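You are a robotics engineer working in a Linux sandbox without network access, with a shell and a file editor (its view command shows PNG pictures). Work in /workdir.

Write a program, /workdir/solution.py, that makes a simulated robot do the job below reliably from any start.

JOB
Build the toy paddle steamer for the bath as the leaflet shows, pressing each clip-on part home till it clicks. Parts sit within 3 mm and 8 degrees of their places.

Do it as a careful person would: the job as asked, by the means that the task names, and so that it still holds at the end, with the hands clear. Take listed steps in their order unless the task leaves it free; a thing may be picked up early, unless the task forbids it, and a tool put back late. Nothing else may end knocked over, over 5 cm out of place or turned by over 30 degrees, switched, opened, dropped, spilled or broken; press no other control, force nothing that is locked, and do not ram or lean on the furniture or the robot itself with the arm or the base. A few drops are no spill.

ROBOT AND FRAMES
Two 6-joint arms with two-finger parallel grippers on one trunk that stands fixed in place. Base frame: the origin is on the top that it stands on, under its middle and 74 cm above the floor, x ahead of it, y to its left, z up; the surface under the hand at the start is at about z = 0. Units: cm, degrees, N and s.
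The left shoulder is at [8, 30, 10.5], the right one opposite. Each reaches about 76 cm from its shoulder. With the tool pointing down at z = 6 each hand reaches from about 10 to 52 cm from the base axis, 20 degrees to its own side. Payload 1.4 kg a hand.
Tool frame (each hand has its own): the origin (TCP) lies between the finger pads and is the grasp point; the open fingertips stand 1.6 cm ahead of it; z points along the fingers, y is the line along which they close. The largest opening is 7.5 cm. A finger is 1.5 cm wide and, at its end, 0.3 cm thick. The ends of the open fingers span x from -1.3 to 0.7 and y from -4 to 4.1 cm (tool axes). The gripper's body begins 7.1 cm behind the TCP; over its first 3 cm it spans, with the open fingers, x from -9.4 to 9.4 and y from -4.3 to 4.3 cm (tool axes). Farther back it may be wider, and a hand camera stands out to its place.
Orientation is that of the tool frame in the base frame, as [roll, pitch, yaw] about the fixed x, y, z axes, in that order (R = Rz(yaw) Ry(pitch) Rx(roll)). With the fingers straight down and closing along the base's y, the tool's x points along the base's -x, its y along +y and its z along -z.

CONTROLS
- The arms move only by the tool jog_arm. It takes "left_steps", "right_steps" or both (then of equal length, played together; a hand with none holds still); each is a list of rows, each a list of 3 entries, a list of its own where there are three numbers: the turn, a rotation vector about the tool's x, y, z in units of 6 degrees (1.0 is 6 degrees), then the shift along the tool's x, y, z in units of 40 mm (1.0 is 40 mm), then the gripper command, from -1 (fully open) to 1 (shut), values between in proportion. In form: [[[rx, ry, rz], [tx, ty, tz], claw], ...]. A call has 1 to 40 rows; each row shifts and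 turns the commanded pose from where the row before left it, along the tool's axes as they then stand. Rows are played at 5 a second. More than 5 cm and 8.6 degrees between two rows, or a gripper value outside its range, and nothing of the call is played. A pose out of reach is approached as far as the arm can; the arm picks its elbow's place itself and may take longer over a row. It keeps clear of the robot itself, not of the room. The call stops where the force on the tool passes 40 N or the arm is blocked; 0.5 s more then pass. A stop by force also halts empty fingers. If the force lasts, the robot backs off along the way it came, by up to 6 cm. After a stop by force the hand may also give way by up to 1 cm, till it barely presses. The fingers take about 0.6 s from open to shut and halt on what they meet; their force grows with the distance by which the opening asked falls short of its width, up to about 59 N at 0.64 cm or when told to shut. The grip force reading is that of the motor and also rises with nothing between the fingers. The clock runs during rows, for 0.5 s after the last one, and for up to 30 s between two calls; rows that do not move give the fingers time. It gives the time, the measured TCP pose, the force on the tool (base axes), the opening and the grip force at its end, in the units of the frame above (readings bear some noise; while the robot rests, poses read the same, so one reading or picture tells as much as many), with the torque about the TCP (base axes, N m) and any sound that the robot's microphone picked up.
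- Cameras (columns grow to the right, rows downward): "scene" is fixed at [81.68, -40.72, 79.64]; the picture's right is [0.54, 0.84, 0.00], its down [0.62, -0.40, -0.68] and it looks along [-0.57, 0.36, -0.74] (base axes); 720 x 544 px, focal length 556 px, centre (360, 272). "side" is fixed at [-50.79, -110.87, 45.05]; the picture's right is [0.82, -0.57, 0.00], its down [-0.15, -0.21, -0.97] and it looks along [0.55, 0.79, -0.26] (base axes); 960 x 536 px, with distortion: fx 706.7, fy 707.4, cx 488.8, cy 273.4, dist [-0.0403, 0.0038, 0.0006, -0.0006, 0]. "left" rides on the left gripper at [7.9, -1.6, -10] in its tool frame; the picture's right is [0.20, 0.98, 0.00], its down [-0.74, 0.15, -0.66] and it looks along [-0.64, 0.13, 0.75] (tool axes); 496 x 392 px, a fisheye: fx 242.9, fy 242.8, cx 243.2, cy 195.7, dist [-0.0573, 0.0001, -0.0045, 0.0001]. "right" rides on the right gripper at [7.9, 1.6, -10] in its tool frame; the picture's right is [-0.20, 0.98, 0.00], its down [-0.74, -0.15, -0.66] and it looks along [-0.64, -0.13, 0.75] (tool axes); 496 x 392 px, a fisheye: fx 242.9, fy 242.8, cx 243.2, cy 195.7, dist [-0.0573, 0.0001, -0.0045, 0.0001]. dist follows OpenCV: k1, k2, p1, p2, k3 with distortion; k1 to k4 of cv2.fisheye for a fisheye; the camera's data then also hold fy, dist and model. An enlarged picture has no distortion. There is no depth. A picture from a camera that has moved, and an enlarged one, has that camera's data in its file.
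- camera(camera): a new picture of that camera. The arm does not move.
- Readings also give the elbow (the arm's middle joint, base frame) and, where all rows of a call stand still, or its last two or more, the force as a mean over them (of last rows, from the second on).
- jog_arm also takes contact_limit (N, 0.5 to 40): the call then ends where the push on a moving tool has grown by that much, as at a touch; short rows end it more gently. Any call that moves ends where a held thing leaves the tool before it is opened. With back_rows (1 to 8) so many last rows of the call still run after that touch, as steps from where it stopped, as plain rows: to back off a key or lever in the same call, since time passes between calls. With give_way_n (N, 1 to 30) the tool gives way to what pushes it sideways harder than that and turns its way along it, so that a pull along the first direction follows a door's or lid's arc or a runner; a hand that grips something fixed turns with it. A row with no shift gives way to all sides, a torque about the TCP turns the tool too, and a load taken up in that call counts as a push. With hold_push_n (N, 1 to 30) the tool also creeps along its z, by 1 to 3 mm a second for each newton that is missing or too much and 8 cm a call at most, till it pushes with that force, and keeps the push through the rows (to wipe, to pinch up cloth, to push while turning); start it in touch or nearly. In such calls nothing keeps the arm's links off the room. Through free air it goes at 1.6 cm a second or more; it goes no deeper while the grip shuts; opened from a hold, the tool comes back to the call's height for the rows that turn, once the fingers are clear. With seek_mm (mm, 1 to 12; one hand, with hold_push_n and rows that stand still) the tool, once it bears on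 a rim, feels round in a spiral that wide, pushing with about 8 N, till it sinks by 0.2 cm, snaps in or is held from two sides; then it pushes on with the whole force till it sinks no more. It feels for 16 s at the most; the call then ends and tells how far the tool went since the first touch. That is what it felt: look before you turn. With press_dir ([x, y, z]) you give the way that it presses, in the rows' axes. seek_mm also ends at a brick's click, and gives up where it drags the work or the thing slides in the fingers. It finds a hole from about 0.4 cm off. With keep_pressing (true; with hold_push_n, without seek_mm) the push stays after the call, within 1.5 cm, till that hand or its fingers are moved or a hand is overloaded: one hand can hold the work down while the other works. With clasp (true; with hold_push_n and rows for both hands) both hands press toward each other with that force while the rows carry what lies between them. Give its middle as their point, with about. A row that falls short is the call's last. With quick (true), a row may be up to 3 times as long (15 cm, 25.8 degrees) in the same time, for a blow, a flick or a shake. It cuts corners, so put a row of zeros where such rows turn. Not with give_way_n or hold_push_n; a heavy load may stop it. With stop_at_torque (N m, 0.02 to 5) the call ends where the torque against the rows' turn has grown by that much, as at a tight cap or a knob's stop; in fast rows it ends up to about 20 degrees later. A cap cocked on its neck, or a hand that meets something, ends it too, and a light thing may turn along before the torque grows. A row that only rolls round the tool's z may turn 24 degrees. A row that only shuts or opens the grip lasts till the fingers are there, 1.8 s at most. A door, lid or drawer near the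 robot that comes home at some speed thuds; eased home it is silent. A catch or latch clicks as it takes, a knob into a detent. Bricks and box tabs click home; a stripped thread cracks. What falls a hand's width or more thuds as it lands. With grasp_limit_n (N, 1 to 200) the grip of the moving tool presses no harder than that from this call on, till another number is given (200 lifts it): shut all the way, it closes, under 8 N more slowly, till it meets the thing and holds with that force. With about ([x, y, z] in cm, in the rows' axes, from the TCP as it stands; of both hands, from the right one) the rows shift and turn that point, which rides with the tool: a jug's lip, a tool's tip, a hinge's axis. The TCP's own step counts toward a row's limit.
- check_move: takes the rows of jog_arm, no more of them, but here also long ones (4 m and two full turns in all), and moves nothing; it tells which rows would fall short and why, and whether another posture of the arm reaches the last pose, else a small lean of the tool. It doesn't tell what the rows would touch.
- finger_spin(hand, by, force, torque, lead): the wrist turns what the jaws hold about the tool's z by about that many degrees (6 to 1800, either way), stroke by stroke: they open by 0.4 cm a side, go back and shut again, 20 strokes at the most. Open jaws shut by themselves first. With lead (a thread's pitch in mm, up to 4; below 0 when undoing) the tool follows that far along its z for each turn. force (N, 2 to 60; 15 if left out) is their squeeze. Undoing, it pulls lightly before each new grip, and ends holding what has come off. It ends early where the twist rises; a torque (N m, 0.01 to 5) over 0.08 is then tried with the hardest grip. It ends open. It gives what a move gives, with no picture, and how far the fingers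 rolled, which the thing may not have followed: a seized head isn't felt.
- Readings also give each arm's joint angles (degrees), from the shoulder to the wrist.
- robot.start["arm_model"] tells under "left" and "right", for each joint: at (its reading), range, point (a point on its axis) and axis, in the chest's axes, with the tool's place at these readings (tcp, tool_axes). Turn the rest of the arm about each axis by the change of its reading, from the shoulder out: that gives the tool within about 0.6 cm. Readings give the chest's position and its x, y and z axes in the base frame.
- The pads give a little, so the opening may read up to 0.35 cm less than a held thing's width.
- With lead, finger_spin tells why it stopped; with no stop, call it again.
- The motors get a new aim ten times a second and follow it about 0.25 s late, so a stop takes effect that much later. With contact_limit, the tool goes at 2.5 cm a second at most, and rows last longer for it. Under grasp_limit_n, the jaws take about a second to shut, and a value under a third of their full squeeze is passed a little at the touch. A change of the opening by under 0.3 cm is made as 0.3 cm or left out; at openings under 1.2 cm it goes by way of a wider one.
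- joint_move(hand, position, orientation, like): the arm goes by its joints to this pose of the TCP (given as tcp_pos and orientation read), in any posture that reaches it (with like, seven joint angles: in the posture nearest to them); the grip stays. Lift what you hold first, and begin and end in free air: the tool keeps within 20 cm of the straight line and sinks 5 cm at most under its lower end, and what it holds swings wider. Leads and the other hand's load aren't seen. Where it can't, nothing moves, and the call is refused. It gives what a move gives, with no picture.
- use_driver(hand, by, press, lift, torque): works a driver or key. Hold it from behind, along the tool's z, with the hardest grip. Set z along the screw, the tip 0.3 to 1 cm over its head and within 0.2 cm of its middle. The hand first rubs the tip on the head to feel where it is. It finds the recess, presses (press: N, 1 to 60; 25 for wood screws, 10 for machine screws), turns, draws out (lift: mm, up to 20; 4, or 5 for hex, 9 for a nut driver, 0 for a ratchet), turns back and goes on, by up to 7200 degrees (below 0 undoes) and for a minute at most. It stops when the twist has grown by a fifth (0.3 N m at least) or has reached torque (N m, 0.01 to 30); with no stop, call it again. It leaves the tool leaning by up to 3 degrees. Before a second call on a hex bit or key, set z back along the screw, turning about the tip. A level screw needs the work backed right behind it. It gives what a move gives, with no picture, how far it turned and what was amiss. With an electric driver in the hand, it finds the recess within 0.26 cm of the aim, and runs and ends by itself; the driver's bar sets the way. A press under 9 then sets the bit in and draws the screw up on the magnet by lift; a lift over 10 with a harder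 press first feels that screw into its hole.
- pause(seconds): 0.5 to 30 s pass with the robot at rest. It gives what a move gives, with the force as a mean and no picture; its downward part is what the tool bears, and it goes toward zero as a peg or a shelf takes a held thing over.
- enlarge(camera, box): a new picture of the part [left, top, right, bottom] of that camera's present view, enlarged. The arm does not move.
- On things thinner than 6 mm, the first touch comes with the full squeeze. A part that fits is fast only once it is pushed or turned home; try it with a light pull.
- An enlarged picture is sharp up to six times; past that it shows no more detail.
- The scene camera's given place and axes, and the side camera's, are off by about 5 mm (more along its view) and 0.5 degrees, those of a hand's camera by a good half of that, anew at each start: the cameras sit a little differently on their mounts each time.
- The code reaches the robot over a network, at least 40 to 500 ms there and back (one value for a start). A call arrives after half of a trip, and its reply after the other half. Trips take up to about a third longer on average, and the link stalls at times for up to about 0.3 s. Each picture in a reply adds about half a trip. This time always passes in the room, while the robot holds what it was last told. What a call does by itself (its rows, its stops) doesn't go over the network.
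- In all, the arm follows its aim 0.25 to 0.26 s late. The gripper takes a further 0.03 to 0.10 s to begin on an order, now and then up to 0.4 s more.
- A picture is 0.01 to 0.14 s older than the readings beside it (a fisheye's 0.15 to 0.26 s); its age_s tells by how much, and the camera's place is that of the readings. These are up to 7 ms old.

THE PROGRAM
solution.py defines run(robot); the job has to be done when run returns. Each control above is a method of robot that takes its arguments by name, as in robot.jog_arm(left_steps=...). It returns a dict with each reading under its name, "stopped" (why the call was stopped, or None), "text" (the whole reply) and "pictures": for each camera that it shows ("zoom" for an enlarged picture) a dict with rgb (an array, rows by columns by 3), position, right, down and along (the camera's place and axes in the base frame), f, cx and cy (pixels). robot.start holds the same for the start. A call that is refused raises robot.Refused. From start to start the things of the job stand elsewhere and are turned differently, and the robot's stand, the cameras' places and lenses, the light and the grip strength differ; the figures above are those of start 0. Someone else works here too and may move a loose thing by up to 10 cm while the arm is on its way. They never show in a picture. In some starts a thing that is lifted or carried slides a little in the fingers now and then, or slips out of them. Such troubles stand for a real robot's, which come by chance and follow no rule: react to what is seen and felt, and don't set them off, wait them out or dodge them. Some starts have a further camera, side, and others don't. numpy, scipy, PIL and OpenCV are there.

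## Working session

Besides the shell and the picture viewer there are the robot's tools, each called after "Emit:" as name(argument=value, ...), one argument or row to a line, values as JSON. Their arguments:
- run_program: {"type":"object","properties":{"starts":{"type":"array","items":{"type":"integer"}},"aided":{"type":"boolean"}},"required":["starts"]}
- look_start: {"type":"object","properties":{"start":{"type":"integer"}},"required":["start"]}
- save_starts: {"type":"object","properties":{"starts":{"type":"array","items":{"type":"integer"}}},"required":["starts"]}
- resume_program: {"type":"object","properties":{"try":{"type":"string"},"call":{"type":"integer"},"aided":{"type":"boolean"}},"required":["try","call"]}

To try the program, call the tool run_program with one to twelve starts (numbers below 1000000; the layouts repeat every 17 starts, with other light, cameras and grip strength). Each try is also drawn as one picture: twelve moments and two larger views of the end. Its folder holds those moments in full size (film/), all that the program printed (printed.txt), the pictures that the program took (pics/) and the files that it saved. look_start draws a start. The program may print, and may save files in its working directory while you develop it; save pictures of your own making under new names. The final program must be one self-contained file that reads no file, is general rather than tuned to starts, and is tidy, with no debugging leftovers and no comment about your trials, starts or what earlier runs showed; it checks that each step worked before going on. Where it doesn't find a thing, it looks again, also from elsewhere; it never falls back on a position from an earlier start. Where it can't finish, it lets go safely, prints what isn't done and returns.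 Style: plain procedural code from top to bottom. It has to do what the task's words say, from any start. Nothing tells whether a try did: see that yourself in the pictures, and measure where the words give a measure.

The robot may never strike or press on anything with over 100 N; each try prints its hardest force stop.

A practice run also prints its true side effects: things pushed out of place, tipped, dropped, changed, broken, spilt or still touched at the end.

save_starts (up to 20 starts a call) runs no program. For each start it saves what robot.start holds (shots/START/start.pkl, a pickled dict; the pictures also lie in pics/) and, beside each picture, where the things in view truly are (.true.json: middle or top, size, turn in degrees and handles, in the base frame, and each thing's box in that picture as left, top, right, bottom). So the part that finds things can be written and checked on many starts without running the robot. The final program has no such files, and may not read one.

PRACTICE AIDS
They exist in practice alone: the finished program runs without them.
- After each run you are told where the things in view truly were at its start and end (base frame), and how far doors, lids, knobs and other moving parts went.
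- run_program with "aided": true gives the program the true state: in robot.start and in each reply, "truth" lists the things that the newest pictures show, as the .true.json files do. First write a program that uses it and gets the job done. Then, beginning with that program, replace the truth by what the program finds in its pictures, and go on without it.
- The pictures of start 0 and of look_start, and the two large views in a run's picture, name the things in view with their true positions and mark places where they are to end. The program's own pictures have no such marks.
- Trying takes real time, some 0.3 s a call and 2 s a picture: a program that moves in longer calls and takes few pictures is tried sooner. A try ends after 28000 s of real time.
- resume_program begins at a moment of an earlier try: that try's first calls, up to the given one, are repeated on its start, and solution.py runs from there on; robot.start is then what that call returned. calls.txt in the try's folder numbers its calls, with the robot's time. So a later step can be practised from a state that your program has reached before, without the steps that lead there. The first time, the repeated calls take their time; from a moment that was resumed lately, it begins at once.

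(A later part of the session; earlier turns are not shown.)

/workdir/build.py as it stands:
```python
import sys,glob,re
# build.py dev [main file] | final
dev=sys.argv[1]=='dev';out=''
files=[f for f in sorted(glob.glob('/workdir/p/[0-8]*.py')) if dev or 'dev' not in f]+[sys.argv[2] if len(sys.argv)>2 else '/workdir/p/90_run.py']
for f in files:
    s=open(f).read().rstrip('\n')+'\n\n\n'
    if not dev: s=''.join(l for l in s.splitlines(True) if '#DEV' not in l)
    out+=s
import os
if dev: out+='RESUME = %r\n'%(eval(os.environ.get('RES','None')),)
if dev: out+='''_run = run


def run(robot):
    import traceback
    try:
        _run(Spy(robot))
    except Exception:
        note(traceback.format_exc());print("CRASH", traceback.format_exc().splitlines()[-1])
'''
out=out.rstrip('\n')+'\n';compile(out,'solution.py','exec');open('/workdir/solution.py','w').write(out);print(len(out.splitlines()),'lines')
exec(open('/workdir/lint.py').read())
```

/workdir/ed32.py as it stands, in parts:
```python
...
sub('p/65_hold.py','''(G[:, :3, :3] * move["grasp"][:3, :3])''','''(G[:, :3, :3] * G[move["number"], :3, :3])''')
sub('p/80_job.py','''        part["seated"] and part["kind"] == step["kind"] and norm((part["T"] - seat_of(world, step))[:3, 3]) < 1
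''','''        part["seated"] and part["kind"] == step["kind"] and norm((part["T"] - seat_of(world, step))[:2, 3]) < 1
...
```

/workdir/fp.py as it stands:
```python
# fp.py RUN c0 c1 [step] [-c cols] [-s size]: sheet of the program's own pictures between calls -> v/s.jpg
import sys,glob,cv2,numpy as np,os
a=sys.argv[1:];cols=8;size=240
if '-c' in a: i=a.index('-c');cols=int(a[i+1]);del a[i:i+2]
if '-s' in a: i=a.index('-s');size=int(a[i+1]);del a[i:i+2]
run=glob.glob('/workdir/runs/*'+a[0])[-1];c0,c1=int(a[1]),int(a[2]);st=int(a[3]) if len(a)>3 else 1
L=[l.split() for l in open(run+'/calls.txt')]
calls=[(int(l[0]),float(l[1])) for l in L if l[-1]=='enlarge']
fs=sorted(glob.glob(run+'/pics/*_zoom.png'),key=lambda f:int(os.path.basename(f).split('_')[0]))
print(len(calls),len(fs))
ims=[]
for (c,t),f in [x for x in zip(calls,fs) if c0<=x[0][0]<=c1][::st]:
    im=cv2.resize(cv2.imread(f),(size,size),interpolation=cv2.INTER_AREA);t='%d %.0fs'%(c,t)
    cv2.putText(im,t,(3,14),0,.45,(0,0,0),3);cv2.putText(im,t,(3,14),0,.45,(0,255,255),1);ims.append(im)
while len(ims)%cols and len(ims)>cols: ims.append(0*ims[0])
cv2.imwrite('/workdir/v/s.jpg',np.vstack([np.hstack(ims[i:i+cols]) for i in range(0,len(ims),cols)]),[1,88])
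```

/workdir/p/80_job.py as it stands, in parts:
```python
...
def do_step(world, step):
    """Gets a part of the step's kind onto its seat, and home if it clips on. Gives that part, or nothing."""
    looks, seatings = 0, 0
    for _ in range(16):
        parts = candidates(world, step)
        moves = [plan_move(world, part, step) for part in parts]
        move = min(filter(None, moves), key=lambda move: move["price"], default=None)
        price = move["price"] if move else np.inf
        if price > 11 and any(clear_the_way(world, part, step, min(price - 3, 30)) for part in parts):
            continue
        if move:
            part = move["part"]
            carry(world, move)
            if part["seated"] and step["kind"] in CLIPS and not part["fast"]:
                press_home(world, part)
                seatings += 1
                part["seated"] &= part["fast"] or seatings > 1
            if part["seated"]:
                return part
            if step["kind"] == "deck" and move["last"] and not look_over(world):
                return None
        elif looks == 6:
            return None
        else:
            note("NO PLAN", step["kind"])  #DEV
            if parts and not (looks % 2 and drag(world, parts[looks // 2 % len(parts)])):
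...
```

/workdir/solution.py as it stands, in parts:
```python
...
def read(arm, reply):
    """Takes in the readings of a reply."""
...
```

View /workdir/v/e.jpg

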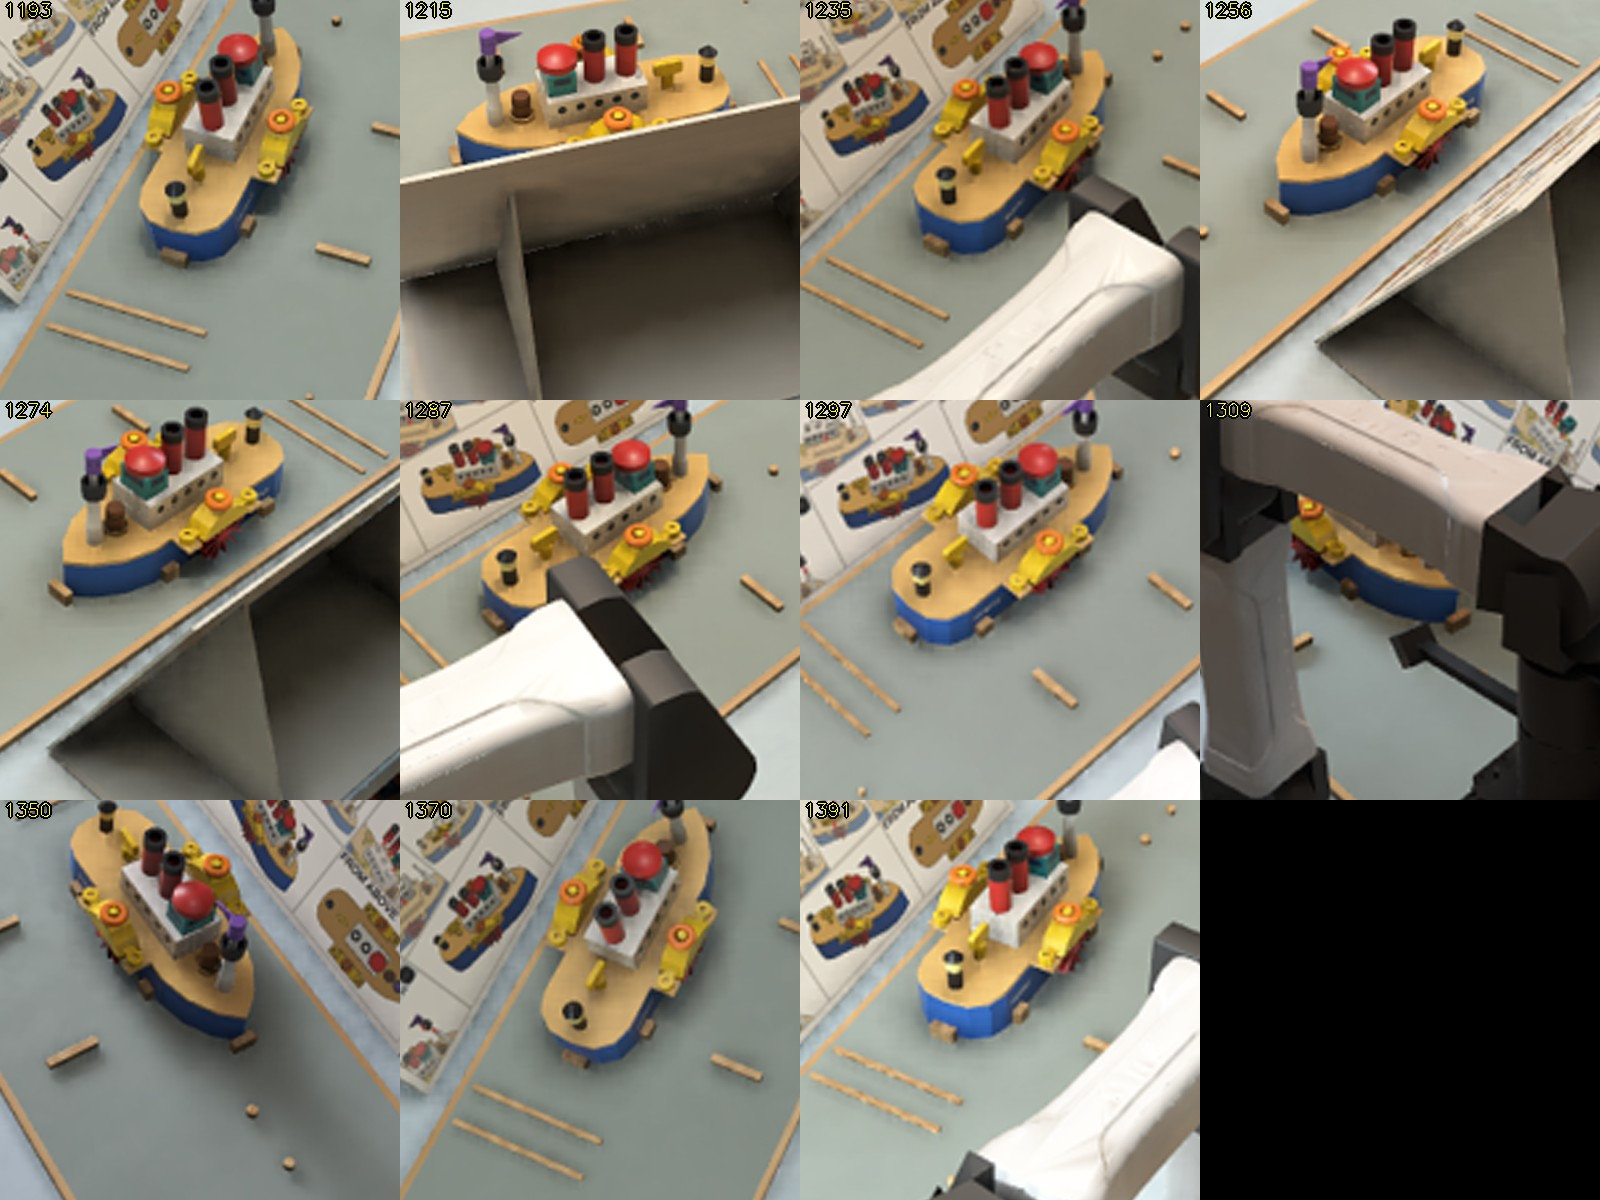

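```bash
cd /workdir && python fp.py 039_start923 455 600 1 -c 10 -s 160 && cp v/s.jpg v/a.jpg && python fp.py 044_start1297 480 640 1 -c 10 -s 160
```

```text
659 659
651 651
```

View /workdir/v/a.jpg

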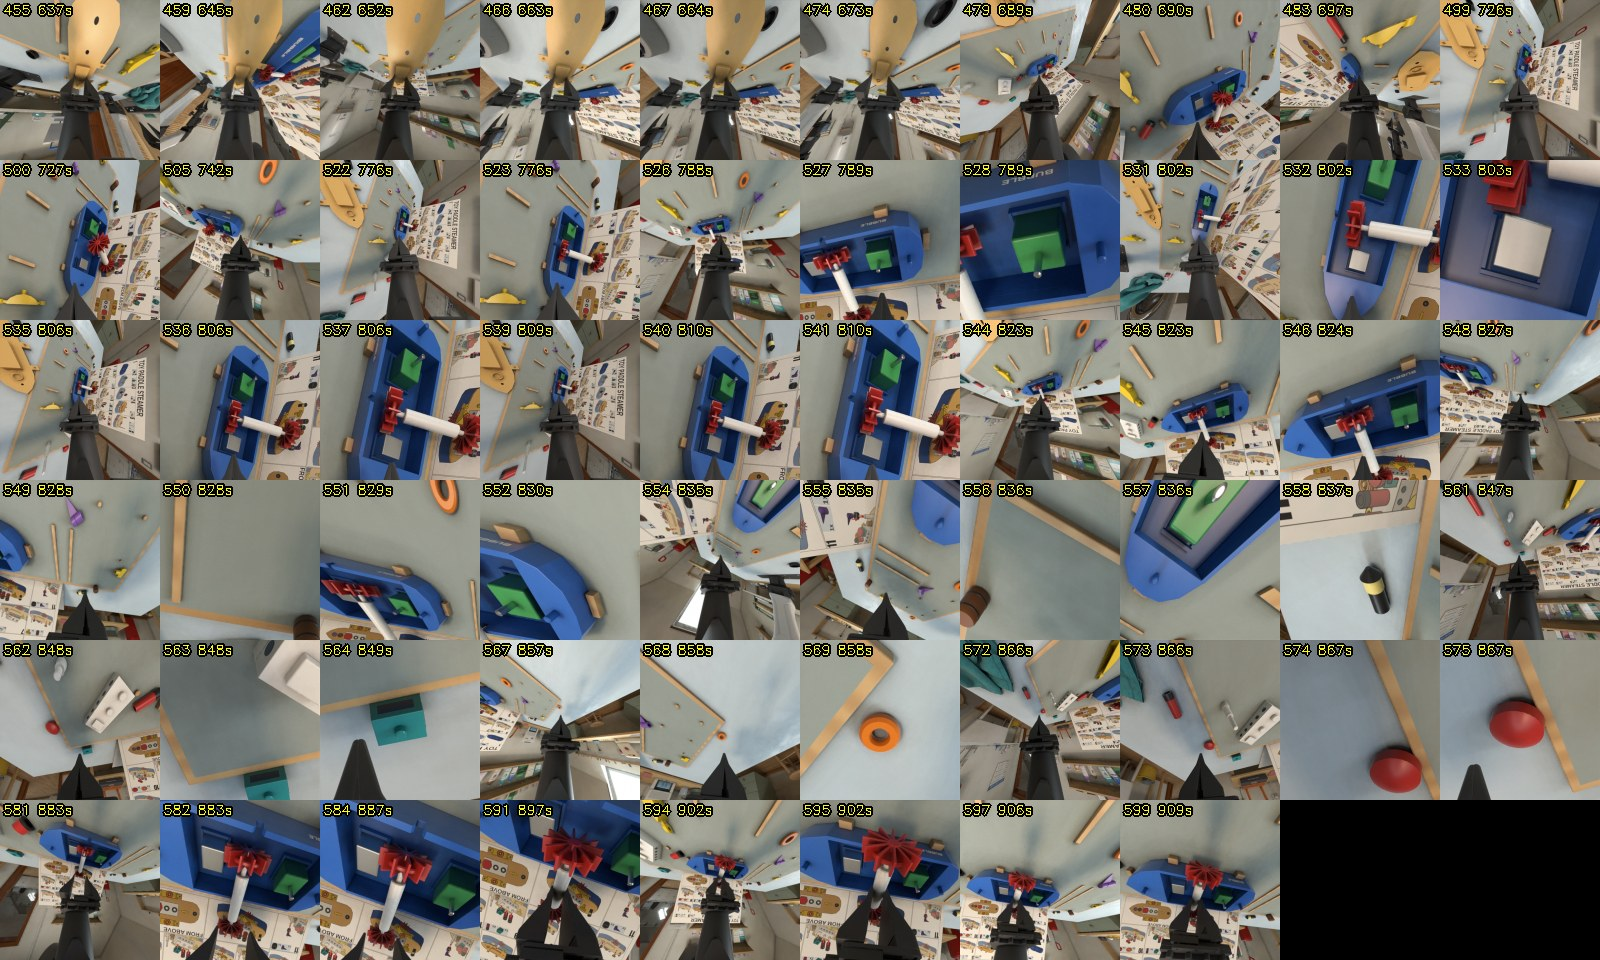

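View /workdir/v/s.jpg

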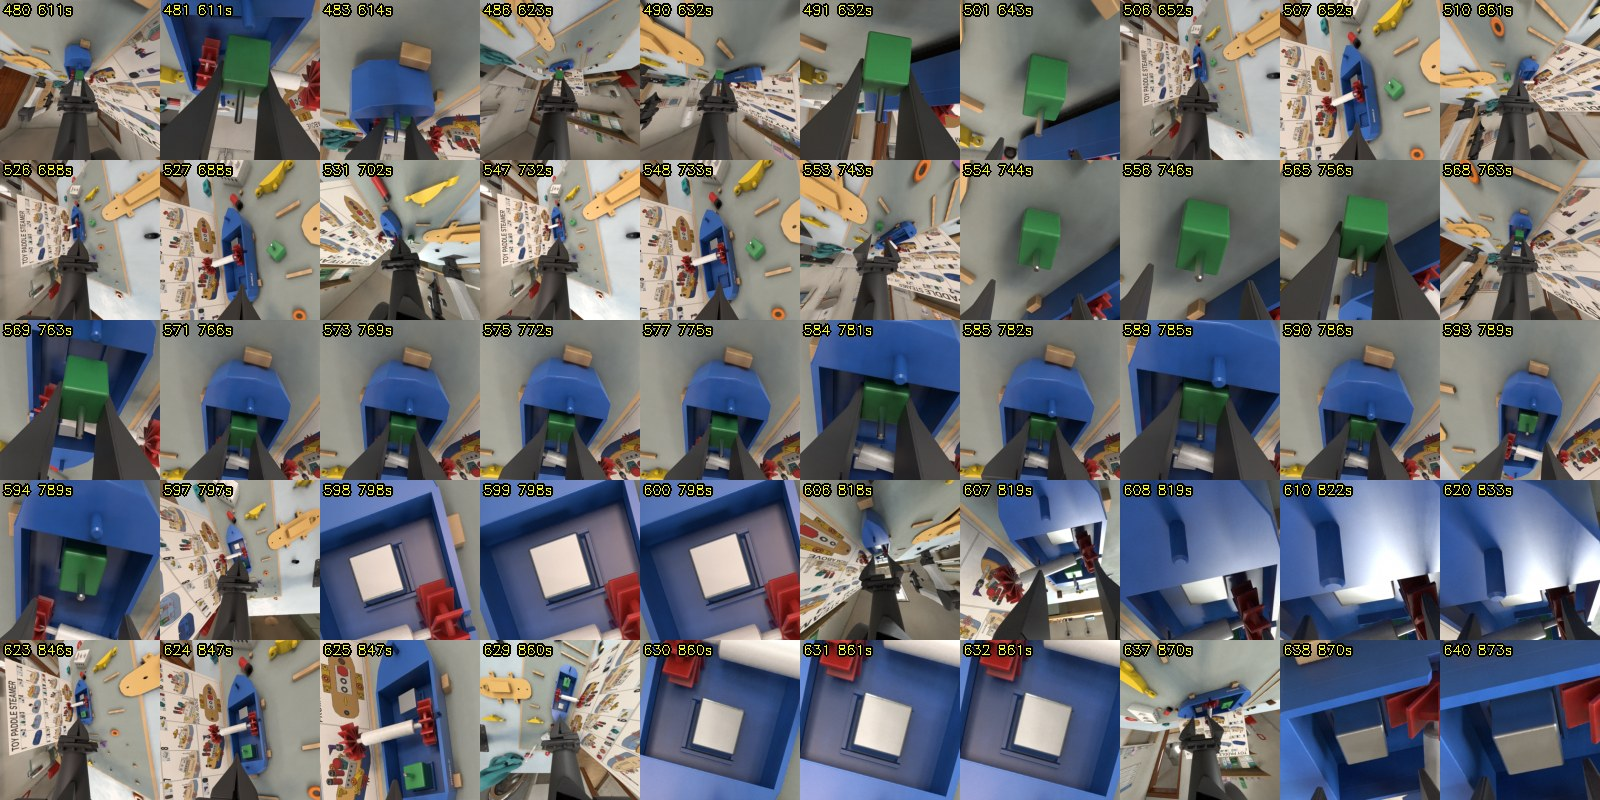

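```bash
cd /workdir && python - <<'E'
f='p/80_job.py'; s=open(f).read()
a='''    looks, seatings = 0, 0
'''
b='''                seatings += 1
                part["seated"] &= part["fast"] or seatings > 1
'''
assert a in s and b in s
s=s.replace(a,'    looks = 0\n').replace(b,'')
open(f,'w').write(s)
E
python build.py final && diff final_044.py solution.py; grep -nE "DEV|pickle|open\(|RESUME|note\(|seatings" solution.py
python - <<'E'
import importlib.util, numpy as np
def load(p):
    sp=importlib.util.spec_from_file_location('m',p); m=importlib.util.module_from_spec(sp); sp.loader.exec_module(m); return m
for path in ('final_044.py','solution.py'):
    m=load(path); step=[s for s in m.LEAFLET if s['kind']=='roof'][0]
    for case in ('clicks in the hand','clicks under the fingertips','no click','pushed off, then clicks'):
        part=dict(kind='roof',seated=False,fast=False); log=[]
        m.candidates=lambda w,s:[] if part['seated'] else [part]
        m.plan_move=lambda w,p,s:dict(part=p,price=1,last=True)
        def carry(w,mv):
            log.append('take'); part.update(seated=True,fast=case=='clicks in the hand' or case.startswith('pushed') and log.count('take')>1)
        def press(w,p):
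            log.append('press'); p.update(fast=case=='clicks under the fingertips',seated=not case.startswith('pushed'))
        m.carry,m.press_home=carry,press
        r=m.do_step({},step); print(path,'|',case,'|',log,'| done',r is part,'fast',part['fast'])
print(callable(m.run))
E
cp solution.py final_045.py
```

```text
2942 lines
2853c2853
<     looks, seatings = 0, 0
---
>     looks = 0
2866,2867d2865
<                 seatings += 1
<                 part["seated"] &= part["fast"] or seatings > 1
final_044.py | clicks in the hand | ['take'] | done True fast True
final_044.py | clicks under the fingertips | ['take', 'press'] | done True fast True
final_044.py | no click | ['take', 'press', 'take', 'press'] | done True fast False
final_044.py | pushed off, then clicks | ['take', 'press', 'take'] | done True fast True
solution.py | clicks in the hand | ['take'] | done True fast True
solution.py | clicks under the fingertips | ['take', 'press'] | done True fast True
solution.py | no click | ['take', 'press'] | done True fast False
solution.py | pushed off, then clicks | ['take', 'press', 'take'] | done True fast True
True
```

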